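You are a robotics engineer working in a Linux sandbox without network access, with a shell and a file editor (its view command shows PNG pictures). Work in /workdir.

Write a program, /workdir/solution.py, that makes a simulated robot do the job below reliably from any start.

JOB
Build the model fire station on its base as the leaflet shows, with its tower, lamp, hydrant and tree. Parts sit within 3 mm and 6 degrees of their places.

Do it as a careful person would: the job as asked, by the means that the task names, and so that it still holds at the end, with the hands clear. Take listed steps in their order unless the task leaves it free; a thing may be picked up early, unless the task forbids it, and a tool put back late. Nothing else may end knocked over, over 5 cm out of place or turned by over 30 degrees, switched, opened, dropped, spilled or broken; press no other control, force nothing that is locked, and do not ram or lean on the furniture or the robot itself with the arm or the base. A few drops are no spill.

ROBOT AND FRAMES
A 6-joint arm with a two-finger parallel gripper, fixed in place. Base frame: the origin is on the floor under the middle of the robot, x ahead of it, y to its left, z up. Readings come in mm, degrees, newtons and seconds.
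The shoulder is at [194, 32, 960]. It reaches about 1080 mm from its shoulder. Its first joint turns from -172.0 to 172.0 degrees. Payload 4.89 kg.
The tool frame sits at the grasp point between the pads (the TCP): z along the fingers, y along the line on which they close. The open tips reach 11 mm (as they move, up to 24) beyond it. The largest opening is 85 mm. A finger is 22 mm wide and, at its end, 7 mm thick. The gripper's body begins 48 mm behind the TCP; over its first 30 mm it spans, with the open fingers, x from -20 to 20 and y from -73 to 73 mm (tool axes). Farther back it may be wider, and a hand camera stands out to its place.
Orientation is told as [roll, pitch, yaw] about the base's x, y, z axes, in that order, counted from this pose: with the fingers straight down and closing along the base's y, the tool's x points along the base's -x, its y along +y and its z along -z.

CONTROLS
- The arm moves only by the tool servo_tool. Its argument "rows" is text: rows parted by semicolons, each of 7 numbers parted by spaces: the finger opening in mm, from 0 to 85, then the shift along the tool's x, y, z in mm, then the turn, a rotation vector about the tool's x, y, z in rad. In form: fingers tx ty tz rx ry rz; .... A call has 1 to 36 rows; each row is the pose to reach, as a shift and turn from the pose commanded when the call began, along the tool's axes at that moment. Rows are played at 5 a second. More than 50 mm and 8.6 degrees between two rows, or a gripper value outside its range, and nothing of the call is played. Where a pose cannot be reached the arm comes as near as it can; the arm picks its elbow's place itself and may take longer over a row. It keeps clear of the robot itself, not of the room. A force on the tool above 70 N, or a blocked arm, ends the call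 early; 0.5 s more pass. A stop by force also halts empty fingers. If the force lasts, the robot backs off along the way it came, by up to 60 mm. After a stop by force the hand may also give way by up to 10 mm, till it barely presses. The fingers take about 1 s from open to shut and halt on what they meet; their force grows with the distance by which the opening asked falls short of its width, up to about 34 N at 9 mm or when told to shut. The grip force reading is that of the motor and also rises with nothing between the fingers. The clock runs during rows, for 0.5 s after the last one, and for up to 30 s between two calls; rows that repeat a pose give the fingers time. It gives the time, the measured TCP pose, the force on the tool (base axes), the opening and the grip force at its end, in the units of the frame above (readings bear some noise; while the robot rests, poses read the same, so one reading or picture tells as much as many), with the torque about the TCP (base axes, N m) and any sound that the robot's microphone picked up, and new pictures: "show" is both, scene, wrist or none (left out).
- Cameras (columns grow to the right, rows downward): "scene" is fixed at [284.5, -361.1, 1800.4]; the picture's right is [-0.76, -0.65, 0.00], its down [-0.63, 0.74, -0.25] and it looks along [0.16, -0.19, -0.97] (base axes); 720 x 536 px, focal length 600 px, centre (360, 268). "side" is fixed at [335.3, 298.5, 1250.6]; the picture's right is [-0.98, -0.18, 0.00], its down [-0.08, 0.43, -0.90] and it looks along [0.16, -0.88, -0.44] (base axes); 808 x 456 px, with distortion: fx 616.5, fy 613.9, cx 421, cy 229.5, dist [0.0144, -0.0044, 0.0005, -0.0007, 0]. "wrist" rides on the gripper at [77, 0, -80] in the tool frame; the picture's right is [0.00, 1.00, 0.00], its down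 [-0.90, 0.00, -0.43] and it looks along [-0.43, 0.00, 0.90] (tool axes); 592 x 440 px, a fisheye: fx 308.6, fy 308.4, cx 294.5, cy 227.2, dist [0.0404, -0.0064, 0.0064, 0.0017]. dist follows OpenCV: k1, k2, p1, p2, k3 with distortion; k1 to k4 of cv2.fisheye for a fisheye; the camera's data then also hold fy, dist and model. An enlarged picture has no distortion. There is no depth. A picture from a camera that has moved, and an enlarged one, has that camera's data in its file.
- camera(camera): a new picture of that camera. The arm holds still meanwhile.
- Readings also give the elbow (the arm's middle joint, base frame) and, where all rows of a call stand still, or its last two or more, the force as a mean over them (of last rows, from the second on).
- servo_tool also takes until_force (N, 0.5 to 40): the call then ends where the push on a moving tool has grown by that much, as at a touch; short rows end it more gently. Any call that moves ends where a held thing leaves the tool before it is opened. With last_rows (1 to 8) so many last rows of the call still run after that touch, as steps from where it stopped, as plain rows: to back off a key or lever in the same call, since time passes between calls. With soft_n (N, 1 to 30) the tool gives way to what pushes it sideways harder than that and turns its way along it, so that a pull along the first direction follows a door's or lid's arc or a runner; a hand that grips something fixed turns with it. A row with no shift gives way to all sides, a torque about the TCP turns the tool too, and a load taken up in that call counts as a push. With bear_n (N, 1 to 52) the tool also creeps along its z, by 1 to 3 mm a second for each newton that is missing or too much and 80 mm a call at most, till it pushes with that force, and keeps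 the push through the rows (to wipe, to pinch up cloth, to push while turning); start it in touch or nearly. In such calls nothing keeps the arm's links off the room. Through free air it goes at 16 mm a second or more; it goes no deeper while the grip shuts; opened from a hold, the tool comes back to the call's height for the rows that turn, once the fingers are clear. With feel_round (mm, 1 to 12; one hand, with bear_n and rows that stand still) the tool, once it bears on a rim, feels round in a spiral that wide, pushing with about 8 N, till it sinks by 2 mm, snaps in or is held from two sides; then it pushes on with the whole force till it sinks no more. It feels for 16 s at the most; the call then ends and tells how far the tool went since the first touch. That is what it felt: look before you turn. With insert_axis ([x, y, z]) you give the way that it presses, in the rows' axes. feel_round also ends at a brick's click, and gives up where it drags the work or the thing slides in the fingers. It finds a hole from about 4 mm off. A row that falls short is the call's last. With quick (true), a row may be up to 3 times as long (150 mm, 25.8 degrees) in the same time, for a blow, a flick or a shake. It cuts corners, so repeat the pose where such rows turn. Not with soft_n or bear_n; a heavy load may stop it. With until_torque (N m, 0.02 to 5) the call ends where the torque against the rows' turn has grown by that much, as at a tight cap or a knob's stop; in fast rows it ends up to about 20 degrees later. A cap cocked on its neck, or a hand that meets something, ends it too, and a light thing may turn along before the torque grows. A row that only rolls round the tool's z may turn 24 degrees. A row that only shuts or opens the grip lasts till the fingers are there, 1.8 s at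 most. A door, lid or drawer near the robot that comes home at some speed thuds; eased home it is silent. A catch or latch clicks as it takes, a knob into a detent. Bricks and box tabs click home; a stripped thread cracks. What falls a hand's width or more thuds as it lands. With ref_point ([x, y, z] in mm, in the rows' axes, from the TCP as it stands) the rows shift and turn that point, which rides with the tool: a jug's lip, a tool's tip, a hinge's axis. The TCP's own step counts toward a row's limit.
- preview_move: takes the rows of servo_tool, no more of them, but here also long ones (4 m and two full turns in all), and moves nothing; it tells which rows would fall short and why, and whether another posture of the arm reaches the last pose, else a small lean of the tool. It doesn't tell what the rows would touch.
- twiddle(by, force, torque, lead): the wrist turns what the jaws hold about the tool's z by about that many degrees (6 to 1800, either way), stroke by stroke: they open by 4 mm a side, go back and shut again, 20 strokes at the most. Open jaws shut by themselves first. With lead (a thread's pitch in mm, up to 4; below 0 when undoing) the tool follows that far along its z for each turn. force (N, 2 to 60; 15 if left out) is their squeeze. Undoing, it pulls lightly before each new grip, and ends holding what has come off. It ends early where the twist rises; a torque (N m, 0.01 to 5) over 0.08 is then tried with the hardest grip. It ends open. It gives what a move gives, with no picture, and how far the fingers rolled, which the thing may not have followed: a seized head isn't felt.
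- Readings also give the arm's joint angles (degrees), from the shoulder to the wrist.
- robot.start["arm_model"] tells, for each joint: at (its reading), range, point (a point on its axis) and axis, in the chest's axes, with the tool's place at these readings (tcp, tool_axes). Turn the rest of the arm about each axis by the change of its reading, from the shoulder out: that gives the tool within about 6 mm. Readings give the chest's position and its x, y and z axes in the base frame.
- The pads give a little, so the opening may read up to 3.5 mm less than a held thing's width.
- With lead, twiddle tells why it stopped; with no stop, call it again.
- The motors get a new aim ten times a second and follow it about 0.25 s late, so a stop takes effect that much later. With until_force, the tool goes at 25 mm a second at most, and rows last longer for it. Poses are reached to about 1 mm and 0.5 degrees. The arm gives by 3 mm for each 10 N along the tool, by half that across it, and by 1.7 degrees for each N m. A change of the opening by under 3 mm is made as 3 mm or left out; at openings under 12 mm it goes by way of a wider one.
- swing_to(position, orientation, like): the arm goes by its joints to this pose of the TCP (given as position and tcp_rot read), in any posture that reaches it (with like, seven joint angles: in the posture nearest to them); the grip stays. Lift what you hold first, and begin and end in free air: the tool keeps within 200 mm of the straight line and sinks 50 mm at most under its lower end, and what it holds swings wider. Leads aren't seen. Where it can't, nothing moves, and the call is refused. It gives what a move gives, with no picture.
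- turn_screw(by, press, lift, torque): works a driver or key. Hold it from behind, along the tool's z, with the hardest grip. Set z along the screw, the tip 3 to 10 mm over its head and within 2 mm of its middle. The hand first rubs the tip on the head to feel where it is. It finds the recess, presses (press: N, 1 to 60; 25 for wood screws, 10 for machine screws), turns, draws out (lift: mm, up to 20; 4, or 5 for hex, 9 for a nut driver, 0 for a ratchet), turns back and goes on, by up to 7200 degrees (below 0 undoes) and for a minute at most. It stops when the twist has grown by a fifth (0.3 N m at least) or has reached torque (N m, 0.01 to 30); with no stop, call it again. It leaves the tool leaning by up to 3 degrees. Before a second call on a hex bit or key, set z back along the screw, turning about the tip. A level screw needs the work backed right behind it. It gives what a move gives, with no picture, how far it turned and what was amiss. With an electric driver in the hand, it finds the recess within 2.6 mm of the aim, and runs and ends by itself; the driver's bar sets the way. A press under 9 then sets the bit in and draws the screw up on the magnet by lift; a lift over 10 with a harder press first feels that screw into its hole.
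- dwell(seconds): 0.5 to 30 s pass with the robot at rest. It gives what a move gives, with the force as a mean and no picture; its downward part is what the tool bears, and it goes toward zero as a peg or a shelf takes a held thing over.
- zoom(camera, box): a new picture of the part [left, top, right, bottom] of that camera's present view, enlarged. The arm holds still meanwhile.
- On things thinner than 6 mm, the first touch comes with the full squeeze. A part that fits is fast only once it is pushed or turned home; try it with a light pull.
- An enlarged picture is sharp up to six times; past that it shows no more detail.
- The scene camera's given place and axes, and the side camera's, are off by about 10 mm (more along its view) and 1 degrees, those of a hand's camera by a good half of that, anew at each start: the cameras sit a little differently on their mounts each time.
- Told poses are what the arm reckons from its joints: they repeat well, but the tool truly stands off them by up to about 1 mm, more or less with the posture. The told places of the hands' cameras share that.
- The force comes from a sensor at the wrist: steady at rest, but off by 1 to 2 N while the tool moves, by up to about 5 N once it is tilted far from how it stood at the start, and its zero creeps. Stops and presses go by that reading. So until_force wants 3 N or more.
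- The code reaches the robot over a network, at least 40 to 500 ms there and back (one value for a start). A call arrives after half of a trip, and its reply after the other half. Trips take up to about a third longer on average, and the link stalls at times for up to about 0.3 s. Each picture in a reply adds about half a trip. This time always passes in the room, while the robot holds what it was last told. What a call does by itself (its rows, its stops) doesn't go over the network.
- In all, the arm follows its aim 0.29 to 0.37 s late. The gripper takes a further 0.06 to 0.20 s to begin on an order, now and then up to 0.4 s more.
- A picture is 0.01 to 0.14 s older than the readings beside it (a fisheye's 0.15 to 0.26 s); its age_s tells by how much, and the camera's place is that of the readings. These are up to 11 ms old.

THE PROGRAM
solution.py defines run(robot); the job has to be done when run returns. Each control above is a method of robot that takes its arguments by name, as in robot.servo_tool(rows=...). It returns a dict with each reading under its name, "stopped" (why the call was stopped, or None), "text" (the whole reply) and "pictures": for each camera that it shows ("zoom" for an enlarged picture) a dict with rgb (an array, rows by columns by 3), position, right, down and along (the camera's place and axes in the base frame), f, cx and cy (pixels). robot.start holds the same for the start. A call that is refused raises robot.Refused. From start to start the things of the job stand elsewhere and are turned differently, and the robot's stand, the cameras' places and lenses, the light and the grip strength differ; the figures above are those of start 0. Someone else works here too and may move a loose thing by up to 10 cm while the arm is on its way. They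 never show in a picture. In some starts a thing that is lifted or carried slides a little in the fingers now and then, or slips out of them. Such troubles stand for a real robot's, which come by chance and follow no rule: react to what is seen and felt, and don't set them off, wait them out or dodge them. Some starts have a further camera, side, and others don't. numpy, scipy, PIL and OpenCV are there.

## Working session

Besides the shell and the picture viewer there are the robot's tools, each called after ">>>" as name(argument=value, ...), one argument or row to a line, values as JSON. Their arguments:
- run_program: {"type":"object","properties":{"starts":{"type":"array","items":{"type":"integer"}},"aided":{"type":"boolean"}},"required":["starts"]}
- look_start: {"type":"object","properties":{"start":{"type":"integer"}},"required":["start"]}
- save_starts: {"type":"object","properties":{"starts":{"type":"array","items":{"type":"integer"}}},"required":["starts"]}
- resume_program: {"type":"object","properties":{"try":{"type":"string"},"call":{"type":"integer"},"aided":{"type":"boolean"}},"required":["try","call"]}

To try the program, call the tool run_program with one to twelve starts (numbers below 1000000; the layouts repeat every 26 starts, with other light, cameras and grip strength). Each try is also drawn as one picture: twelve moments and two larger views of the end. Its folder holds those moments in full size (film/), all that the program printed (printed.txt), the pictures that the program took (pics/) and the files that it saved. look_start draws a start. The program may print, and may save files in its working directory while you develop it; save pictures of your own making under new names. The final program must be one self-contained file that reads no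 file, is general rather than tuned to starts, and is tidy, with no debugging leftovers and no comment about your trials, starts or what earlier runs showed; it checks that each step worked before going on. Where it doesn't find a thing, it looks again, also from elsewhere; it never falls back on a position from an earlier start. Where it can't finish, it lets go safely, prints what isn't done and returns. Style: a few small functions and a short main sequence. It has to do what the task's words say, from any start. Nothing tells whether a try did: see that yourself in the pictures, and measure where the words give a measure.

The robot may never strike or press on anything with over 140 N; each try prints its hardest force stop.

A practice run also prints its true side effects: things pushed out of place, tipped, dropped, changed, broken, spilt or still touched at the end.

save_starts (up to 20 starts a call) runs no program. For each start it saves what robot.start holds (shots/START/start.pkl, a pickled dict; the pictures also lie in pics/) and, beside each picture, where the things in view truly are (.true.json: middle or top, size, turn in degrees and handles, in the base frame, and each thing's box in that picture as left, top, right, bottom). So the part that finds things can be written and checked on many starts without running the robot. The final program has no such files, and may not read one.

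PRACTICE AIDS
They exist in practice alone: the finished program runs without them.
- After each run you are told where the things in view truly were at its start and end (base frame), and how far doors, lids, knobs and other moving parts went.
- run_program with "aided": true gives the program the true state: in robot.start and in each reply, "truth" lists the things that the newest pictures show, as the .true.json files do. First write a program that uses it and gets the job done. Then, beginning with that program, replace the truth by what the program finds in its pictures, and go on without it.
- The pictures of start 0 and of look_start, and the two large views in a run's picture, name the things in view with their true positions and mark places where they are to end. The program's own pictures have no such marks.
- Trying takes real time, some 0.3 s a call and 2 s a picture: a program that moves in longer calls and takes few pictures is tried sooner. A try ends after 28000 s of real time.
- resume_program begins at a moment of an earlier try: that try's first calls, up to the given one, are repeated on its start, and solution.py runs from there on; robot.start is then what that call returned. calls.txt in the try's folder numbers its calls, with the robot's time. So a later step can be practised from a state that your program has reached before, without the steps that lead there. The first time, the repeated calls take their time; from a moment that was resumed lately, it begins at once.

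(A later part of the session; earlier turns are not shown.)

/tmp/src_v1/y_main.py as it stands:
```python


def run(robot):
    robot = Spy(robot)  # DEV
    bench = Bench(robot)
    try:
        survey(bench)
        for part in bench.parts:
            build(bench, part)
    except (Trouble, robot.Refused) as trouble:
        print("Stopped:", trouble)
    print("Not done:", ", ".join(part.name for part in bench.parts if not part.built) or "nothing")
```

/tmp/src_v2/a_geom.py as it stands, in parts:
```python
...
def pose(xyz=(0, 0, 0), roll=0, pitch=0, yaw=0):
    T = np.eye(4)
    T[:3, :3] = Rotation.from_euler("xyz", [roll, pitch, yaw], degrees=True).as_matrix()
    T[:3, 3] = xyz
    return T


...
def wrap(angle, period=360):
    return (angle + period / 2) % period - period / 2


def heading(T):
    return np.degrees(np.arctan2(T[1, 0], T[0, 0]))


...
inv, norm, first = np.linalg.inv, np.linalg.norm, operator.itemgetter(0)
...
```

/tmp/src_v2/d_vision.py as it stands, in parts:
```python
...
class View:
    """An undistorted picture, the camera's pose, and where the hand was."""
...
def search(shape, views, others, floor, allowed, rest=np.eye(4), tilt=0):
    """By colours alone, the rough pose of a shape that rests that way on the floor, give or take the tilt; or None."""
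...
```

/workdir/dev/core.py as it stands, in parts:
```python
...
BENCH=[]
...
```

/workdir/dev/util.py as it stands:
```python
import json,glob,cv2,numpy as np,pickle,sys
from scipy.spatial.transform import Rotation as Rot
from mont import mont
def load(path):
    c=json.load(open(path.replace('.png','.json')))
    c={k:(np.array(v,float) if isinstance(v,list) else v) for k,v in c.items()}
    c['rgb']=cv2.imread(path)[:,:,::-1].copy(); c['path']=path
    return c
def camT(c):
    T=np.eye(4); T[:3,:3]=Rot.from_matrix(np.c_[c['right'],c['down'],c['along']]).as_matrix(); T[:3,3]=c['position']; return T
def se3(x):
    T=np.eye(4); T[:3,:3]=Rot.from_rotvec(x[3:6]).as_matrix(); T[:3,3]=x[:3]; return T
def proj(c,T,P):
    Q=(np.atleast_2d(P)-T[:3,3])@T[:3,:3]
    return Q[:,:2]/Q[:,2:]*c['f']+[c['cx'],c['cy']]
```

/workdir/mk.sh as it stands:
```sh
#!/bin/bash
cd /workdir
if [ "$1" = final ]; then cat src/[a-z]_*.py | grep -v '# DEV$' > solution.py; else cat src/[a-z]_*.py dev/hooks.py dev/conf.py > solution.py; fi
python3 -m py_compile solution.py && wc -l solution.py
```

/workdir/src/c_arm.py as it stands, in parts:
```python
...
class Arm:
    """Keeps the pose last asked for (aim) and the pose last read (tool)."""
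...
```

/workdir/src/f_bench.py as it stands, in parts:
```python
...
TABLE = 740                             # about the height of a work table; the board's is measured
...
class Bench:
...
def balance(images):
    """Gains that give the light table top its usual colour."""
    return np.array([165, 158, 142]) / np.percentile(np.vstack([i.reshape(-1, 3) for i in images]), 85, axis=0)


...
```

```bash
cd /workdir; cat src/g_work.py src/y_main.py
```

```text
# ---------------------------------------------------------------- choosing a grasp

TILTS = [quarter + angle for quarter in (0, 90, 180, 270) for angle in (0, 12, 22, 30, 38, 45, 52, 60, 68, 78)]
PAD_SPOTS = (0, 4), (5, 5.5), (-5, 5.5), (7.5, 3.5), (-7.5, 3.5)   # off a pad's middle line, and back from its tip


class Grasp:
    """hold is the tool's pose in the part's axes, loose the opening at which the part is let go."""

    def __init__(self, frame, width, tilt, aside, past, cost):
        self.hold = frame @ pose(pitch=tilt) @ DOWN @ pose((aside, 0, past - tips(width)))
        self.width, self.loose, self.cost = width, min(width + 10, OPEN), cost
        self.openings = sorted({min(width + extra, OPEN) for extra in (24, 13, 8)}, reverse=True)


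@functools.lru_cache(None)
def grasps(part):
    """All grasps at which the hand is clear of the part itself; those with the pads' ends or corners cost more."""
    every = [Grasp(frame, width, tilt, aside, past, min(rank, 1) + (past != bite) + abs(aside) / 4)
             for rank, (frame, width, bite) in enumerate(part.grips)
             for tilt in TILTS for aside, past in ((0, bite), *PAD_SPOTS)]
    points = np.vstack([part.shape.samples(300)[0], part.shape.corners])
    return [g for g in every if hand(g.width + 10).distance(apply(inv(g.hold), points)).min() > 1.2]


def backed(T, rise):
    """The tool's pose that much higher, along a way that keeps the gap between the fingers in its plane."""
    way = UP - T[2, 1] * T[:3, 1]
    return moved(T, rise * way / way[2])


def slant(tools):
    """The cost of the tool's lean at each of these poses."""
    angle = np.degrees(np.arccos(np.clip(-tools[:, 2, 2], -1, 1)))
    return np.where(angle < 70, angle / 20 + (angle / 50) ** 4 + 4 * abs(tools[:, 2, 1]), np.inf)


def tightness(bench, cloud, T, grasp, opening):
    """How tight it is for the hand to come down to T."""
    for shape in hand(opening), hand(grasp.width):
        points = apply(T, np.vstack([shape.corners, shape.edges[0]]))
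        if (points[:, 2] - bench.ground(points, 3)).min() < .7:
            return np.inf
    least = 5
    for rise in (0, 20, 45, 75):
        least = min(least, bench.gap(backed(T, rise), opening, cloud)) if bench.arm.reaches(backed(T, rise / 2)) else 0
        if least < 1.2:
            return np.inf
    return 5 - least + abs(bench.arm.joints(T)[5]) / 400


def easiest(bench, cloud, poses, grasp, openings, limit):
    """Of the part's poses, the one that suits the grasp best: its cost, the pose and the opening to come down with."""
    best = np.inf, None, None
    for cost, T in sorted(zip(slant(poses @ grasp.hold), poses), key=first):
        for rank, opening in enumerate(openings):
            if cost + 1.5 * rank < min(limit, best[0] - .25):
                total = cost + 1.5 * rank + tightness(bench, cloud, T @ grasp.hold, grasp, opening)
                best = min(best, (total, T, opening), key=first)
    return best


def plan(bench, part, goals):
    """The best grasp that suits the part both where it is and at one of the goals, these two poses as turned to suit
    it, and the opening to come down with; or None. The more tries a part has had, the more the choice varies."""
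    cloud, best = bench.cloud(bench.things(part)), (np.inf, None)
    starts, goals = part.pose @ part.turns, np.vstack([goal @ part.turns for goal in goals])
    choices = [(grasp.cost + RANDOM.uniform(0, part.tries), slant(starts @ grasp.hold).min(),
                slant(goals @ grasp.hold).min(), grasp) for grasp in grasps(part)]
    for cost, here, there, grasp in sorted(choices, key=lambda choice: sum(choice[:3])):
        if cost + here + there < best[0] - .25:
            here, start, opening = easiest(bench, cloud, starts, grasp, grasp.openings, best[0] - cost - there)
            if cost + here + there < best[0]:
                there, goal, _ = easiest(bench, cloud, goals, grasp, [grasp.loose], best[0] - cost - here)
                best = min(best, (cost + here + there, (copy.copy(grasp), start, goal, opening)), key=first)
    log("plan", part.name, "cost %.1f" % best[0], best[1] and (fmt(best[1][0].hold), best[1][3], fmt(best[1][2])))  # DEV
    return best[1]


def free_spots(bench, part):
    """Points on the board with much room round them."""
    points = apply(bench.board.pose, list(itertools.product(range(-390, 391, 30), range(-120, 121, 30), [0])))
    room = bench.cloud(bench.things(part)).query(points + 8 * UP)[0].clip(0, 110)
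    merit = room - abs(norm((points - bench.arm.shoulder)[:, :2], axis=1) - 600) / 8
    return [points[k] for k in np.argsort(-merit) if room[k] > part.shape.high[0] + 15][:20:4]


def plan_stop(bench, part):
    """A plan to set the part down on a free spot: upright, or else with its top towards the robot for the next grasp."""
    spots = free_spots(bench, part)
    for rest, rise in itertools.product(part.rests, (0, 6) if part.shape.radius < 15 else (0,)):
        goals = [part.laid(rest, spot + rise * UP, yaw) for spot in spots for yaw in range(0, 360, 45)]
        goals = [T for T in goals if unit(bench.arm.shoulder[:2] - T[:2, 3]) @ T[:2, 2] > .4 * norm(T[:2, 2]) - .01]
        chosen = goals and plan(bench, part, goals)
        if chosen:
            return chosen


# ---------------------------------------------------------------- picking and placing

def measure(bench, thing, doubt):
    """Corrects a thing's pose by one more picture, from where the hand is."""
    view = bench.look(thing.corners())
    T, quality = fit(thing.shape, thing.pose, [view], bench.things(thing), doubt, 3)
    log("measure", thing.name, fmt(inv(thing.pose) @ T), "%.2f" % quality, off(thing))  # DEV
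    shot(view, [thing], bench)  # DEV
    if quality < .4:
        raise Trouble(f"the {thing.name} is not where it was")
    bench.put(thing, T)


def measure_hold(bench, part, grasp):
    """Looks at the part in the fingers: it sits as it did, or it has slid, or it has swung between the pads too."""
    arm = bench.arm
    if not arm.holding:
        raise Trouble(f"the {part.name} slipped out of the fingers")
    part.pose, pads = arm.tool @ inv(grasp.hold), arm.tool @ pose((0, 0, tips(grasp.width) - 8))
    views, fits = [bench.look(part.corners(), 20)], []
    for rank, (shift, swing, reach) in enumerate(((.2, .2, 1), (7, .3, 16), (7, 6, 16))):
        T, quality = fit(part.shape, part.pose, views, [], spread(shift, .3, shift, .3, swing, .3), reach, pads)
        fits.append((quality - .04 * rank, T))
    log("hold", arm.width, *("%s %.2f" % (fmt(inv(pads) @ T @ inv(part.pose) @ pads), q) for q, T in fits), off(part))  # DEV
    part.pose = max(fits, key=first)[1]
    shot(views[0], [part], bench)  # DEV
    grasp.hold = inv(part.pose) @ arm.tool


def pick(bench, part, grasp, opening):
    arm, T = bench.arm, part.pose @ grasp.hold
    arm.opening, rise = opening, part.corners()[:, 2].max() + 12 - apply(T, hand(opening).corners)[:, 2].min()
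    bench.approach(backed(T, rise))
    measure(bench, part, spread(1, 1, .1, .1, .1, .3))
    T = part.pose @ grasp.hold
    arm.settle(backed(T, rise), lambda tool: 8 * abs((inv(T) @ tool)[1, 3]) / (opening - grasp.width))
    if not arm.slide(moved(arm.aim, (T - backed(T, rise))[:3, 3]), 3, until_force=6):
        raise Trouble(f"the fingers met something on the way down to the {part.name}")
    if not arm.clasp(grasp.width):
        arm.grip(opening)
        raise Trouble(f"the fingers did not close on the {part.name}")
    log("gripped", arm.width, arm.force, arm.squeeze)  # DEV
    measure(bench, part, spread(1, 1, .3, .5, .5, 1))
    grasp.hold = inv(part.pose) @ arm.tool
    arm.slide(moved(arm.aim, 20 * UP), 5)


def place(bench, part, grasp, support, seat, depth):
    """Lines the held part up over its seat on the support, eases it down that deep and lets go."""
    arm, heights = bench.arm, apply(seat, part.shape.corners)[:, 2]
    foot = part.shape.corners[heights < heights.min() + .5]

    def error(tool):
        return norm((apply(tool @ inv(grasp.hold), foot) - apply(support.pose @ seat, foot))[:, :2], axis=1).max() / .35

    def height():
        return (arm.tool @ inv(grasp.hold) - support.pose @ seat)[2, 3]

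    def above(by):
        return moved(support.pose @ seat @ grasp.hold, by * UP)

    def lower(to, step, force):
        arm.slide(moved(arm.aim, (to - height()) * UP), step, until_force=force, show="wrist")
        log("  lower", to, fmt(inv(support.pose @ seat) @ arm.tool @ inv(grasp.hold)), arm.force, arm.width, last())  # DEV
        return height()

    part.pose = None
    bench.approach(above(depth + 24), [apply(inv(grasp.hold), part.shape.corners)])
    for _ in range(3):
        measure_hold(bench, part, grasp)
        if support is not bench.board:
            measure(bench, support, spread(1, 1, .1, .02, .02, .3))
        arm.settle(above(depth + 4), error)
        log("  settled", fmt(inv(support.pose @ seat) @ arm.tool @ inv(grasp.hold)), arm.force)  # DEV
        if depth > 12 and lower(depth - 3.5, 1, 3.5) < depth - 2:
            lower(4, 2.6, 8)
        if height() < 17 and lower(-6, .9, 5) < 2.5 and arm.holding:
            arm.grip(grasp.loose)
            part.pose = support.pose @ seat
            arm.slide(moved(arm.aim, 45 * UP), 8, show="wrist")
            return
        arm.slide(moved(arm.aim, (depth + 16 - height()) * UP), 6, show="wrist")
    raise Trouble(f"the {part.name} does not go down onto its place")


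def carry(bench, part, chosen, support, depth):
    """Does what was planned; where the part cannot be placed, it is put back."""
    grasp, part.pose, goal, opening = chosen
    home, part.tries = inv(bench.board.pose) @ part.pose, part.tries + 1
    pick(bench, part, grasp, opening)
    try:
        place(bench, part, grasp, support, inv(support.pose) @ goal, depth)
    except Trouble:
        part.pose = None
        if bench.arm.holding:
            place(bench, part, grasp, bench.board, home, 11)
        raise


def advance(bench, part):
    """Takes a part to its place. If no one grasp does for that, it or a neighbour in the way goes to a free spot."""
    chosen = plan(bench, part, [part.on.pose @ part.seat])
    if chosen:
        return carry(bench, part, chosen, part.on, part.depth)
    loose = [other for other in bench.things() if not other.built]
    for other in sorted(loose, key=lambda other: norm((other.pose - part.pose)[:3, 3]))[:3]:
        chosen = plan_stop(bench, other)
        if chosen:
            return carry(bench, other, chosen, bench.board, 4)
    raise Trouble(f"there is no way to grasp the {part.name}")


def in_place(part):
    """Whether a part sits well within the tolerances of its place."""
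    offset = inv(part.on.pose @ part.seat) @ part.pose
    return (norm(apply(offset, part.shape.middle) - part.shape.middle) < 2.2 and lean(offset) < 4
            and (part.period == ROUND or abs(wrap(heading(offset), part.period)) < 4))


def put_in(bench, part):
    """Works on a part until a picture shows it in its place."""
    for _ in range(5):
        bench.locate(part)
        if not in_place(part):
            advance(bench, part)
        if in_place(part):
            measure(bench, part, spread(1, 1, .5, .5, .5, 2))
            part.built = in_place(part)
        bench.withdraw()
        if part.built:
            return
    raise Trouble(f"the {part.name} does not stay in its place")


# ---------------------------------------------------------------- the job

def build(bench):
    """Works through the leaflet. After any trouble, and at the end, the whole board is looked over."""
    for turn in range(20):
        if give_up(bench, turn): break  # DEV
        try:
            if turn:
                views = bench.overview(5 if turn % 2 else 25)
                bench.find(bench.base, views)
                bench.locate(bench.base)
                bench.take_stock(views)
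            missing = [part for part in bench.parts if not part.built]
            if not missing:
                return
            for part in missing:
                put_in(bench, part)
        except Trouble as trouble:
            print("Looking again:", trouble)
            log("TROUBLE", trouble, last())  # DEV
            bench.withdraw()


def run(robot):
    robot = Spy(robot)  # DEV
    bench = Bench(robot)
    STATE["bench"] = bench  # DEV
    try:
        survey(bench)
        build(bench)
    except (Trouble, robot.Refused) as trouble:
        print("Stopped:", trouble)
        if bench.arm.holding:
            bench.withdraw()
    print("Not done:", ", ".join(part.name for part in bench.parts if not part.built) or "nothing")
```

```bash
cd /workdir; cp -r src /tmp/src_v3; ./mk.sh final; cat dev/hooks.py; cat dev/core.py; cat dev/t9.py; cat dev/rep.py; cat dev/story.py; cat dev/ed.py
```

```text
1184 solution.py


# DEV hooks
import warnings; warnings.filterwarnings("ignore", "Gimbal")
STATE = {"truth": {}, "reply": None, "n": 0, "rounds": 7}
NAMES = {"base": "diorama base", "long wall": "long brick wall", "left wall": "short brick wall", "right wall": "short brick wall", "left door": "red bay door", "right door": "red bay door", "name wall": "name wall", "roof": "station roof", "tower": "hose tower", "belfry": "belfry", "spire": "green spire", "tree": "model tree", "hydrant": "hydrant", "lamp": "street lamp", "board": "black work board"}
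def fmt(T): return '(%.2f %.2f %.2f | %.2f %.2f %.2f)' % (*T[:3, 3], *Rotation.from_matrix(T[:3, :3]).as_euler('xyz', degrees=True))
def log(*a):
    STATE["upset"] = a[0] == "TROUBLE" or (STATE.get("upset") and a[0] != "gripped")
    with open("log.txt", "a") as f: print("[%d %.0f]" % (STATE["n"], STATE.get("clock", 0)), *a, file=f)
def last():
    r = STATE["reply"]
    return [(r["stopped"] or "")[:40]] + [l for l in r["text"].split("\n") if "sound" in l or "heard" in l or "click" in l]
def off(part):
    c = [np.array(t["centre"]) - apply(part.pose, part.shape.middle) for t in STATE.get("now", []) if t["name"] == NAMES[part.name]]
    t = [t for t in STATE.get("now", []) if t["name"] == NAMES[part.name]]
    if not c: return ""
    i = np.argmin(norm(c, axis=1))
    return "TRUE-est %s tilt %s" % (c[i].round(1), t[i]["tilt"])
def shot(view, things, bench):
    im = np.uint8(np.clip(view.image, 0, 255))
    for t in things:
        P = apply(t.pose, t.shape.outline(apply(inv(t.pose), view.eye))[0]); P = P[view.shows(P, bench.things(t))]
        for p in view.pixels(P): cv2.circle(im, tuple(int(v) for v in np.round(p * 16)), 12, (0, 255, 0), -1, cv2.LINE_AA, 4)
    cv2.imwrite("s%04d_%s.jpg" % (STATE["n"], things[-1].name.replace(" ", "")), im[:, :, ::-1])
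def keep(bench, thing, views):
    import pickle
    if thing is None or thing.pose is None or lean(thing.pose) > 10 or STATE.get("upset"):
        V = [dict(pose=v.pose, f=v.f, centre=v.centre, tool=v.hand[1], png=cv2.imencode(".png", np.uint8(np.clip(v.image + .5, 0, 255)))[1]) for v in views]
        pickle.dump(dict(thing=thing and thing.name, views=V, board=bench.board.pose, truth=STATE.get("now"), holders=[f.pose for f in bench.fixtures[1:]],
                         poses={t.name: (t.pose, t.built) for t in [bench.base] + bench.parts}), open("k%04d.pkl" % STATE["n"], "wb"))
class Spy:
    def __init__(s, robot):
        s.r, s.start, s.Refused = robot, robot.start, robot.Refused; s.note(robot.start)
        global DICE; DICE = np.random.default_rng(int(robot.start["pictures"]["scene"]["rgb"].sum()) + SEED)
    def note(s, r):
        STATE["reply"] = r; STATE["clock"] = r.get("clock", STATE.get("clock"))
        if r.get("truth"):
            STATE["now"] = r["truth"]
            for t in r["truth"]: STATE["truth"][t["name"], tuple(t["centre"])] = t
        import json
        with open("replies.txt", "a") as f: f.write(json.dumps({"n": STATE["n"], **{k: v for k, v in r.items() if k != "pictures"}}, default=lambda a: np.asarray(a).tolist()) + "\n")
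        return r
    def __getattr__(s, name):
        def call(**k):
            STATE["n"] += 1; STATE["zooms"] = STATE.get("zooms", 0) + (name == "zoom")
            if name == "servo_tool" and STATE.pop("drop", 0):
                rows = k["rows"].split(";"); at = DICE.integers(1, max(2, len(rows) - 3))
                k["rows"] = ";".join(rows[:at] + [" ".join(["%.1f" % min(85, float(r.split()[0]) + 22)] + r.split()[1:]) for r in rows[at:at + 4]])
                return s.note({**s.r.servo_tool(**k), "stopped": "test drop"})
            return s.note(getattr(s.r, name)(**k))
        return call
_travel, _carry = Arm.travel, carry
def travel(self, goal, ceiling, load=()):
    STATE["drop"] = len(load) and STATE.pop("doomed", 0)
    _travel(self, goal, ceiling, load)
def carry(bench, part, *a):
    STATE["doomed"] = part.tries == 0 and DICE.random() < DROP.get(part.name, DROP.get("*", 0))
    _carry(bench, part, *a)
Arm.travel = travel
def give_up(bench, turn):
    STATE.setdefault("stuck", []).append(sum(p.built for p in bench.parts))
    return turn > STATE["rounds"] or STATE["stuck"].count(STATE["stuck"][-1]) > 4
import glob,os,sys,time
os.environ['OMP_NUM_THREADS']='1'
exec(compile(''.join(open(f).read() for f in sorted(glob.glob('/workdir/src/[a-x]_*.py'))),'sol','exec'))
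from util import load,mont,pickle
from types import SimpleNamespace as NS
def mkview(c,X=(np.eye(4),1),gain=1.,width=85):
    M=twist(np.r_[76.8,0,-79.2,0,0,0]); M[:3,:3]=Rotation.from_matrix(np.c_[[0,1,0],[-.9026,0,-.4305],[-.4305,0,.9026]]).as_matrix()
    v=View(c,NS(width=width,tool=camera_pose(c)@inv(M)),gain,*X); v.rgb=c['rgb']; return v
def draw(v,items,others=(),scale=1):
    im=cv2.resize(np.uint8(np.clip(getattr(v,'rgb',v.image),0,255)),None,fx=scale,fy=scale,interpolation=cv2.INTER_CUBIC)
    for sh,T in items:
        P=apply(T,sh.outline(apply(inv(T),v.eye))[0]); P=P[v.shows(P,others)]
        for p in v.pixels(P): cv2.circle(im,tuple(np.round(((p+.5)*scale-.5)*16).astype(int)),12,(0,255,0),-1,cv2.LINE_AA,4)
    return im
def fmt(T): return '(%.2f %.2f %.2f | %.2f %.2f %.2f)'%(*T[:3,3],*Rotation.from_matrix(T[:3,:3]).as_euler('xyz',degrees=True))
def kit():
    base=make_base(); parts=make_walls(base)+[make_roof(base)]+make_tower(base)+make_street(base)
    board=make_board()
    return board,base,parts
def zooms(run): return sorted(glob.glob(f'/workdir/runs/{run}/pics/*zoom.png'),key=lambda f:int(os.path.basename(f).split('_')[0]))
RUNS=['015_start%d'%s for s in (0,16,17,21,22,92,123,20)]
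import json
exec(open('/workdir/dev/hooks.py').read().split('def fmt')[0])
def truth(run,first=True):
    out={}
    for l in open(f'/workdir/runs/{run}/replies.txt'):
        for t in json.loads(l).get('truth') or []: out[t['name'],tuple(t['centre'])]=t
    return list(out.values())
def err(p,T,tr):
    c=apply(T,p.shape.middle-(3*UP if p.name=='spire' else 0)); t=min([t for t in tr if t['name']==NAMES[p.name]],key=lambda t:norm(t['centre']-c))
    return '%-10s d=%-18s yaw %5.1f tilt %4.1f/%-2d'%(p.name,(c-t['centre']).round(1),wrap(heading(T)-t['yaw'],p.period)*(p.period>15),lean(T),t['tilt']),norm(c-t['centre'])
LOG=[]; VERBOSE=[False]
def log(*a):
    LOG.append(a)
    if VERBOSE[0]: print(*a)
def off(p): return ''
def shot(*a): pass
def keep(*a): pass
import re
def run_view(run,call,width=85):
    """The view of a zoom call of a run, with that run's calibration."""
    calls=[int(l.split()[0]) for l in open(f'/workdir/runs/{run}/calls.txt') if 'zoom' in l]
    l=[l for l in open(f'/workdir/runs/{run}/log.txt') if 'calibrated' in l][-1]
    v=[float(x) for x in re.findall(r'-?\d+\.\d+',l.split('calibrated')[1])]
    Z=zooms(run)
    if run not in GAIN:
        ims=[load(z)['rgb'] for z in Z[:4]]; g=balance(ims); px=np.vstack([i.reshape(-1,3) for i in ims])*g
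        dark=px[(px.max(1)<90)&(px.max(1)>30)&(np.ptp(px,axis=1)<14)]; GAIN[run]=g*52/np.median(dark,axis=0)
        for l in open(f'/workdir/runs/{run}/log.txt'):
            if ' gain ' in l: GAIN[run]=np.array([float(x) for x in re.findall(r'\d+\.\d*',l.split('gain')[1])])
    return mkview(load(Z[calls.index(call)]),(pose(v[:3],*v[3:6]),v[6]),GAIN[run],width)
GAIN={}
START=pickle.load(open('/workdir/shots/1/start.pkl','rb'))
BENCH=[]
def kept(path):
    """A bench and the views as they were at that moment of a run."""
    d=pickle.load(open(path,'rb'))
    if not BENCH: BENCH.append(Bench(NS(start=START)))
    b=BENCH[0]; b.board.pose=d['board']; b.fixtures=[b.fixtures[0]]+[make_holder(T) for T in d['holders']]; b.fixtures[0].pose=d['board']
    by={t.name:t for t in [b.base]+b.parts}
    for n,(T,built) in d['poses'].items(): by[n].pose,by[n].built=T,built
    views=[]
    for V in d['views']:
        v=View.__new__(View); v.pose,v.f,v.centre,v.hand=V['pose'],V['f'],V['centre'],(hand(85),V['tool']); v.image=np.float32(cv2.imdecode(V['png'],1)); views.append(v)
    return b,by,views,d
# offline planning over all layouts
from core import *
NAMES_=NAMES
for s in map(int,sys.argv[1:]):
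    d=pickle.load(open(f'../shots/{s}/start.pkl','rb'))
    tr=list({(t['name'],tuple(t['centre'])):t for f in glob.glob(f'../shots/{s}/pics/*.true.json') for t in json.load(open(f))['things']}.values())
    b=Bench(NS(start=d)); w=[t for t in tr if t['name']=='long brick wall'][0]
    b.board.pose=b.fixtures[0].pose=pose([*w['centre'][:2],747.8],yaw=w['yaw'])@pose((245,-130,0))
    for p in [b.base]+b.parts:
        c=[t for t in tr if t['name']==NAMES[p.name]]
        if not c: print('missing',p.name); continue
        t=c[0]; tr.remove(t); p.pose=pose((*t['centre'][:2],t['foot_top_z'][0]-.2),yaw=t['yaw'])
        if t['tilt']>60: p.pose=p.levelled(pose((417,-293,745),90,0,-91),b.ground)
        elif t['tilt']>3:
            m=p.shape.middle-(3*UP if p.name=='spire' else 0); p.pose=pose(t['centre'],pitch=-t['tilt'])@pose(yaw=t['yaw'])@pose(-m)
    b.fixtures+=[make_holder(w.pose) for w in b.walls if w.pose is not None]
    out=[]; t0=time.time()
    for p in b.parts:
        if p.pose is not None:
            t1=time.time(); c=plan(b,p,[p.on.pose@p.seat],0); cost=float(LOG[-1][2].split()[1])
            if cost>5: out.append((p.name,cost,LOG[-1][3] and LOG[-1][3][:2],'%.0fs'%(time.time()-t1)))
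            if not c:
                c=plan_stop(b,p,0); out.append(('via',LOG[-1][2:]))
        p.pose=p.on.pose@p.seat
    print(s,'%.0fs'%(time.time()-t0),out,flush=True)
import sys,re,json,glob
import numpy as np
num=lambda s:[float(v) for v in re.findall(r'-?\d+\.?\d*',s)]
for run in sys.argv[1:]:
    print('==',run)
    L=open(run+'/log.txt').read().split('\n'); qs=[]
    for l in L:
        w=l.split(' ')
        if len(w)<3 or not l.startswith('['): continue
        k=w[2] or w[4]; P=[np.array(num(p)) for p in re.findall(r'\((-?[\d. -]+\|[\d. -]+)\)',l)]; show=False
        te=re.search(r'TRUE-est \[([^\]]*)\]',l); te=np.array(num(te.group(1))) if te else np.zeros(3)
        if 'spire' in l or abs(te[2]+3)<.8: te[2]=0
        bad=np.linalg.norm(te)>2.2
        if k=='find': show='0.66 False' not in l and (bad or 'False' in l) or (num(l.split("(")[0])[-1]<.55)
        elif k=='hold':
            q=[float(v) for v in re.findall(r'\) (-?\d\.\d\d)',l)]; show=bad or max(q[1:])>q[0] or q[0]<.68
        elif k=='top': show=float(w[-2])*1.2>float(w[-1])
        elif k=='stock': show=float(w[-2])<.5 and float(w[-1])>.4
        elif k=='measure':
            q=float(re.findall(r'\) (\d\.\d\d)',l)[0]); show=bad or q<.62 or abs(P[0][:3]).max()>1.2 or abs(P[0][3:]).max()>2
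        elif k=='lower':
            to=float(w[5]); show=(to>0 and P[0][2]>to+1.2) or (to<0 and abs(P[0][2])>1.6)
        elif k=='plan': show='inf' in l or num(l.split('cost')[1])[0]>7
        elif k=='calibrated': show=float(w[-1])<.72
        elif k in('settled','gripped','board','rough','gain'): show=False
        else: show=True
        if show: print('  ',l[:230].replace("'",""))
    try: R=[json.loads(l) for l in open(run+'/replies.txt')]
    except Exception: continue
    for r in R:
        t=[l[:90] for l in r.get('text','').split('\n') if any(w in l for w in ('heard','left the','slid','out of reach','blocked'))]
        if t: print('   call',r['n'],t)
import sys,re
run=sys.argv[1]; lo,hi=(int(sys.argv[2]),int(sys.argv[3])) if len(sys.argv)>3 else (19,9999); pat=sys.argv[4] if len(sys.argv)>4 else 'find|plan|TROUBLE|top'
for l in open(f'/workdir/runs/{run}/log.txt'):
    m=re.match(r'\[(\d+) \d+\] +(\w+)',l)
    if m and lo<=int(m[1])<=hi and re.fullmatch(pat,m[2]) and 'find base' not in l and '0.66 False' not in l and 'cost inf' not in l:
        l=re.sub(r'\((-?[\d. -]+\|[\d. -]+)\)',lambda m:'('+re.sub(r'-?\d+\.\d+',lambda n:str(round(float(n[0]),1) if abs(float(n[0]))<9 and abs(float(n[0]))>.25 else round(float(n[0]))),m[1])+')',l.replace("'",""))
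        print(re.sub(r' +',' ',re.sub(r'^\[(\d+) \d+\]',r'\1',l.strip())).replace('TRUE-est','d')[:170])
def sub(path,*pairs):
    path='/workdir/'+path; s=open(path).read()
    for a,b in zip(pairs[::2],pairs[1::2]):
        assert s.count(a)==1,(path,s.count(a),a)
        s=s.replace(a,b)
    open(path,'w').write(s)
def cut(path,a,b,new):
    """Replaces from the text a up to (not including) the text b."""
    path='/workdir/'+path; s=open(path).read(); i=s.index(a); j=s.index(b,i) if b else len(s)
    open(path,'w').write(s[:i]+new+s[j:])
```

>>> run_program(
  starts=[140,141],
)

```text
start 140: the program ran to its end; ended at 1063 s after 429 calls; force stops 0; side effects: none; picture: runs/025_start140/film.png
truly, at the start (base frame, mm): diorama base middle [494.0, -512.0, 803.0], turned -90.0 degrees; long brick wall middle [566.0, -267.0, 790.0], turned -90.0 degrees; short brick wall middle [491.0, -312.0, 790.0], turned -90.0 degrees; short brick wall middle [491.0, -212.0, 790.0], turned -90.0 degrees; red bay door middle [414.0, -312.0, 774.0], turned -90.0 degrees; red bay door middle [414.0, -212.0, 774.0], turned -90.0 degrees; name wall middle [341.0, -447.0, 764.0], turned -90.0 degrees; station roof middle [487.0, -847.0, 761.0], turned 125.0 degrees; hose tower middle [300.0, -836.0, 803.0], turned 94.0 degrees; belfry middle [280.0, -747.0, 767.0], turned -1.0 degrees; green spire middle [292.0, -564.0, 765.0], turned 107.0 degrees; street lamp middle [293.0, -633.0, 782.0], turned -137.0 degrees; hydrant middle [291.0, -304.0, 757.0], turned -129.0 degrees; model tree middle [378.0, -453.0, 783.0], turned 74.0 degrees; black work board middle [436.0, -512.0, 749.0], turned -90.0 degrees
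truly, at the end (base frame, mm): diorama base middle [494.0, -512.0, 803.0], turned -90.0 degrees; long brick wall middle [556.0, -477.0, 810.0], turned -90.0 degrees; short brick wall middle [518.0, -547.0, 810.0], turned 0.0 degrees; short brick wall middle [518.0, -408.0, 810.0], turned 0.0 degrees; red bay door middle [479.0, -512.0, 794.0], turned -90.0 degrees; red bay door middle [480.0, -442.0, 794.0], turned -90.0 degrees; name wall middle [480.0, -477.0, 836.0], turned -90.0 degrees; station roof middle [518.0, -477.0, 865.0], turned 90.0 degrees; hose tower middle [536.0, -604.0, 823.0], turned 179.0 degrees; belfry middle [536.0, -604.0, 891.0], turned -4.0 degrees; green spire middle [536.0, -604.0, 920.0], turned 83.0 degrees; street lamp middle [434.0, -400.0, 802.0], turned -127.0 degrees; hydrant middle [432.0, -556.0, 777.0], turned 86.0 degrees; model tree middle [450.0, -608.0, 803.0], turned -45.0 degrees; black work board middle [436.0, -512.0, 749.0], turned -90.0 degrees; leaflet middle [725.0, -537.0, 873.0], turned -91.0 degrees
Looking again: the roof slipped out of the fingers
Not done: nothing

start 141: the program ran to its end; ended at 184 s after 72 calls; force stops 0; side effects: none; picture: runs/025_start141/film.png
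truly, at the start (base frame, mm): diorama base middle [545.0, -545.0, 803.0], turned -89.0 degrees; long brick wall middle [613.0, -299.0, 790.0], turned -89.0 degrees; short brick wall middle [539.0, -345.0, 790.0], turned -89.0 degrees; short brick wall middle [537.0, -245.0, 790.0], turned -89.0 degrees; red bay door middle [462.0, -346.0, 774.0], turned -89.0 degrees; red bay door middle [460.0, -246.0, 774.0], turned -89.0 degrees; name wall middle [391.0, -482.0, 764.0], turned -89.0 degrees; station roof middle [587.0, -784.0, 761.0], turned -96.0 degrees; hose tower middle [344.0, -645.0, 803.0], turned -24.0 degrees; belfry middle [376.0, -893.0, 767.0], turned -65.0 degrees; green spire middle [422.0, -790.0, 765.0], turned -55.0 degrees; street lamp middle [498.0, -871.0, 782.0], turned -36.0 degrees; hydrant middle [495.0, -776.0, 757.0], turned 144.0 degrees; model tree middle [351.0, -422.0, 783.0], turned 22.0 degrees; black work board middle [487.0, -546.0, 749.0], turned -89.0 degrees; leaflet middle [793.0, -454.0, 873.0], turned -94.0 degrees
truly, at the end (base frame, mm): diorama base middle [545.0, -545.0, 803.0], turned -89.0 degrees; long brick wall middle [613.0, -299.0, 790.0], turned -89.0 degrees; short brick wall middle [539.0, -345.0, 790.0], turned -89.0 degrees; short brick wall middle [537.0, -245.0, 790.0], turned -89.0 degrees; red bay door middle [462.0, -346.0, 774.0], turned -89.0 degrees; red bay door middle [460.0, -246.0, 774.0], turned -89.0 degrees; name wall middle [391.0, -482.0, 764.0], turned -89.0 degrees; station roof middle [587.0, -784.0, 761.0], turned -96.0 degrees; hose tower middle [344.0, -645.0, 803.0], turned -24.0 degrees; belfry middle [376.0, -893.0, 767.0], turned -65.0 degrees; green spire middle [422.0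, -790.0, 765.0], turned -55.0 degrees; street lamp middle [498.0, -871.0, 782.0], turned -36.0 degrees; hydrant middle [495.0, -776.0, 757.0], turned 144.0 degrees; model tree middle [351.0, -422.0, 783.0], turned 22.0 degrees; black work board middle [487.0, -546.0, 749.0], turned -89.0 degrees
Stopped: the base was not found
Not done: long wall, left wall, right wall, left door, right door, name wall, roof, tower, belfry, spire, tree, hydrant, lamp
```

```bash
cd /workdir; ls runs/025_start141/pics | grep zoom.png | head -40; cat dev/mont.py; cd dev; python3 mont.py /tmp/m.png 5 0.55 $(ls ../runs/025_start141/pics/*zoom.png | head -10)
```

```text
002_zoom.png
005_zoom.png
007_zoom.png
010_zoom.png
013_zoom.png
015_zoom.png
018_zoom.png
021_zoom.png
023_zoom.png
026_zoom.png
028_zoom.png
031_zoom.png
033_zoom.png
036_zoom.png
038_zoom.png
041_zoom.png
044_zoom.png
046_zoom.png
049_zoom.png
051_zoom.png
054_zoom.png
056_zoom.png
059_zoom.png
061_zoom.png
064_zoom.png
066_zoom.png
069_zoom.png
072_zoom.png
074_zoom.png
076_zoom.png
079_zoom.png
082_zoom.png
084_zoom.png
087_zoom.png
089_zoom.png
092_zoom.png
import sys
from PIL import Image
def mont(files,out,cols=2,scale=1.0):
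    ims=[Image.open(f).convert('RGB') if isinstance(f,str) else Image.fromarray(f) for f in files]
    if scale!=1: ims=[i.resize((int(i.width*scale),int(i.height*scale)),Image.LANCZOS) for i in ims]
    w=max(i.width for i in ims);h=max(i.height for i in ims)
    M=Image.new('RGB',(w*cols,h*((len(ims)+cols-1)//cols)))
    for k,i in enumerate(ims): M.paste(i,(k%cols*w,k//cols*h))
    M.save(out)
if __name__=='__main__':
    mont(sys.argv[4:],sys.argv[1],int(sys.argv[2]),float(sys.argv[3]))
```

View /tmp/m.png

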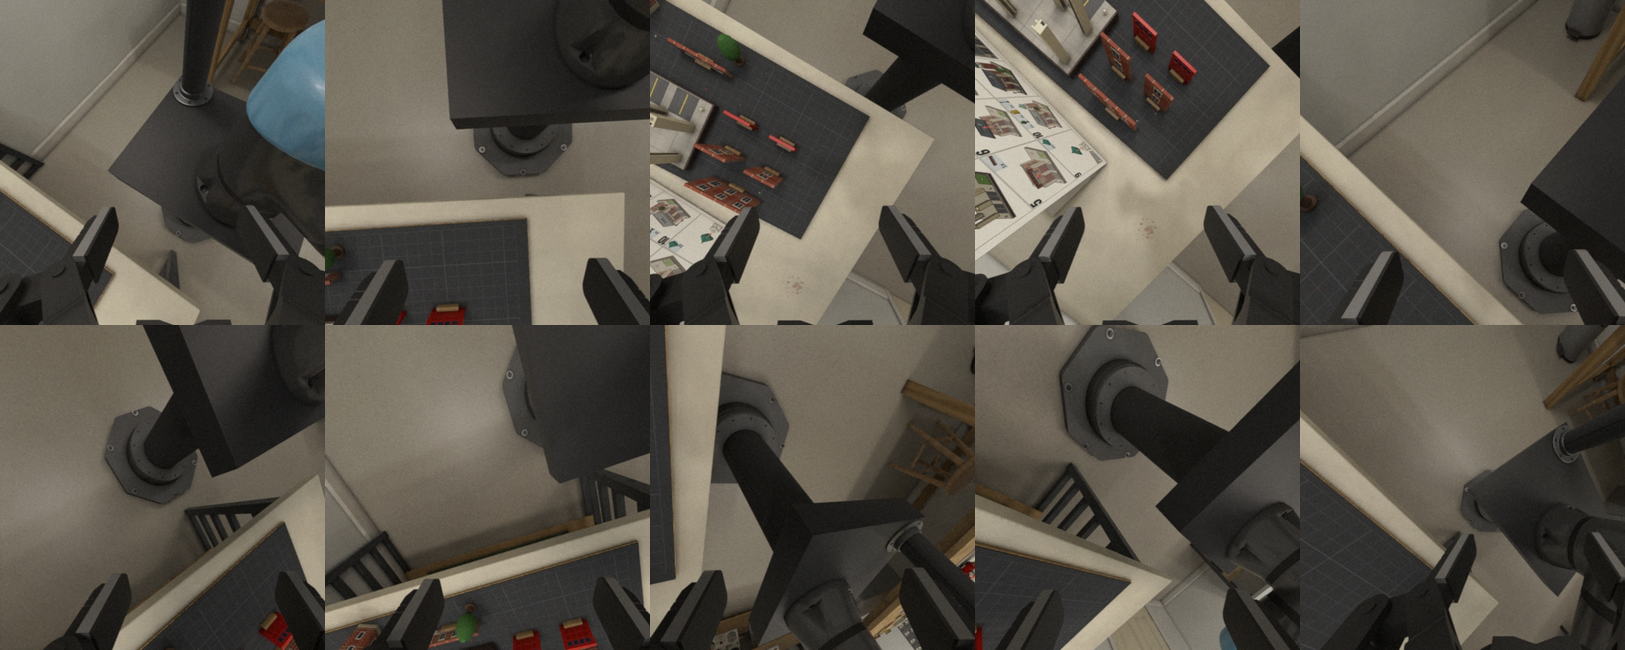

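>>> save_starts(
  starts=[141,200,201,202,203,204,205,206,207,208,209,210,211,212,213,214,215,216,217,218],
)

```text
shots/141: start.pkl, pics/000_scene.true.json, pics/000_wrist.true.json, pics/000_side.true.json
shots/200: start.pkl, pics/000_scene.true.json, pics/000_wrist.true.json, pics/000_side.true.json
shots/201: start.pkl, pics/000_scene.true.json, pics/000_wrist.true.json, pics/000_side.true.json
shots/202: start.pkl, pics/000_scene.true.json, pics/000_wrist.true.json, pics/000_side.true.json
shots/203: start.pkl, pics/000_scene.true.json, pics/000_wrist.true.json, pics/000_side.true.json
shots/204: start.pkl, pics/000_scene.true.json, pics/000_wrist.true.json, pics/000_side.true.json
shots/205: start.pkl, pics/000_scene.true.json, pics/000_wrist.true.json, pics/000_side.true.json
shots/206: start.pkl, pics/000_scene.true.json, pics/000_wrist.true.json, pics/000_side.true.json
shots/207: start.pkl, pics/000_scene.true.json, pics/000_wrist.true.json, pics/000_side.true.json
shots/208: start.pkl, pics/000_scene.true.json, pics/000_wrist.true.json, pics/000_side.true.json
shots/209: start.pkl, pics/000_scene.true.json, pics/000_wrist.true.json, pics/000_side.true.json
shots/210: start.pkl, pics/000_scene.true.json, pics/000_wrist.true.json, pics/000_side.true.json
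shots/211: start.pkl, pics/000_scene.true.json, pics/000_wrist.true.json, pics/000_side.true.json
shots/212: start.pkl, pics/000_scene.true.json, pics/000_wrist.true.json, pics/000_side.true.json
shots/213: start.pkl, pics/000_scene.true.json, pics/000_wrist.true.json, pics/000_side.true.json
shots/214: start.pkl, pics/000_scene.true.json, pics/000_wrist.true.json, pics/000_side.true.json
shots/215: start.pkl, pics/000_scene.true.json, pics/000_wrist.true.json, pics/000_side.true.json
shots/216: start.pkl, pics/000_scene.true.json, pics/000_wrist.true.json, pics/000_side.true.json
shots/217: start.pkl, pics/000_scene.true.json, pics/000_wrist.true.json, pics/000_side.true.json
shots/218: start.pkl, pics/000_scene.true.json, pics/000_wrist.true.json, pics/000_side.true.json
```

```bash
cd /workdir; ls shots | wc -l; ls shots/141/pics; cat > dev/t14.py <<'EOF'
# rough board from the scene picture on all saved starts
from core import *
bad=[]
for s in sorted(map(int,sys.argv[1:] or os.listdir('../shots'))):
    d=pickle.load(open(f'../shots/{s}/start.pkl','rb'))
    tr=[t for f in glob.glob(f'../shots/{s}/pics/*.true.json') for t in json.load(open(f))['things']]
    if not BENCH: BENCH.append(Bench(NS(start=d)))
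    b=BENCH[0]; b.robot=NS(start=d); b.arm=Arm(b.robot)
    w=[t for t in tr if t['name']=='long brick wall']
    if not w: print(s,'no truth'); continue
    w=w[0]; true=pose([*w['centre'][:2],747.8],yaw=w['yaw'])@pose((245,-130,0))
    scene=d['pictures']['scene']; out=[]
    for k in range(2):
        T=rough_board(b) if 'rough_board' in globals() else search(b.board.shape,[View(scene,b.arm,balance([scene['rgb']]))],[],lambda p:np.array(TABLE),lambda p:norm(p[:,:2],axis=1)<1200)
        e=inv(true)@T; out.append((*e[:2,3].round(),round(wrap(heading(e),180))))
    o=np.array(out)
    if abs(o[:,:2]).max()>70 or abs(o[:,2]).max()>7: print(s,o.tolist(),flush=True)
EOF
cd dev; time python3 t14.py
```

```text
46
000_scene.json
000_scene.png
000_scene.true.json
000_side.json
000_side.png
000_side.true.json
000_wrist.json
000_wrist.png
000_wrist.true.json
0 [[74.0, -14.0, -1.0], [64.0, -18.0, 2.0]]
1 [[43.0, 3.0, 25.0], [43.0, 4.0, 25.0]]
2 [[-322.0, -197.0, -86.0], [-317.0, -313.0, 86.0]]
5 [[47.0, -37.0, 13.0], [45.0, -37.0, 14.0]]
7 [[-37.0, -19.0, 28.0], [-9.0, 14.0, 0.0]]
8 [[30.0, -37.0, 10.0], [32.0, -36.0, 10.0]]
9 [[0.0, -21.0, 5.0], [-6.0, -41.0, 21.0]]
10 [[-293.0, -10.0, -2.0], [-15.0, -16.0, 1.0]]
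12 [[18.0, -68.0, 12.0], [-269.0, -480.0, 3.0]]
13 [[-296.0, -357.0, -75.0], [-281.0, -287.0, -84.0]]
14 [[65.0, 9.0, -1.0], [59.0, -47.0, 12.0]]
18 [[-5.0, -26.0, 8.0], [-6.0, -27.0, 7.0]]
19 [[-7.0, -6.0, 0.0], [-133.0, -4.0, 0.0]]
20 [[-24.0, -62.0, 13.0], [8.0, -58.0, 14.0]]
21 [[9.0, -132.0, 33.0], [-43.0, -65.0, 18.0]]
22 [[2.0, -57.0, 8.0], [10.0, -64.0, 10.0]]
24 [[38.0, -71.0, 10.0], [35.0, -68.0, 9.0]]
141 [[-354.0, -149.0, 84.0], [-360.0, -148.0, 84.0]]
202 [[-3.0, -46.0, 13.0], [-1.0, -50.0, 13.0]]
204 [[35.0, -45.0, 10.0], [39.0, -47.0, 11.0]]
205 [[50.0, -62.0, 10.0], [-53.0, 38.0, 12.0]]
209 [[-305.0, -309.0, 90.0], [-306.0, -310.0, 90.0]]
212 [[-308.0, -81.0, 86.0], [62.0, -4.0, 13.0]]
213 [[-137.0, -80.0, 11.0], [-32.0, -19.0, -1.0]]
215 [[1.0, 6.0, 0.0], [50.0, -16.0, 23.0]]
216 [[41.0, -50.0, 10.0], [34.0, -46.0, 10.0]]
217 [[-346.0, -291.0, 86.0], [-10.0, 0.0, -3.0]]
real	0m10.392s
user	0m9.011s
sys	0m1.449s
```

```bash
cd /workdir/dev; python3 mont.py /tmp/m.png 4 0.6 $(for s in 141 2 13 209 212 217 21 1 10 12 7 205; do echo ../shots/$s/pics/000_scene.png; done)
```

```text
(no output)
```

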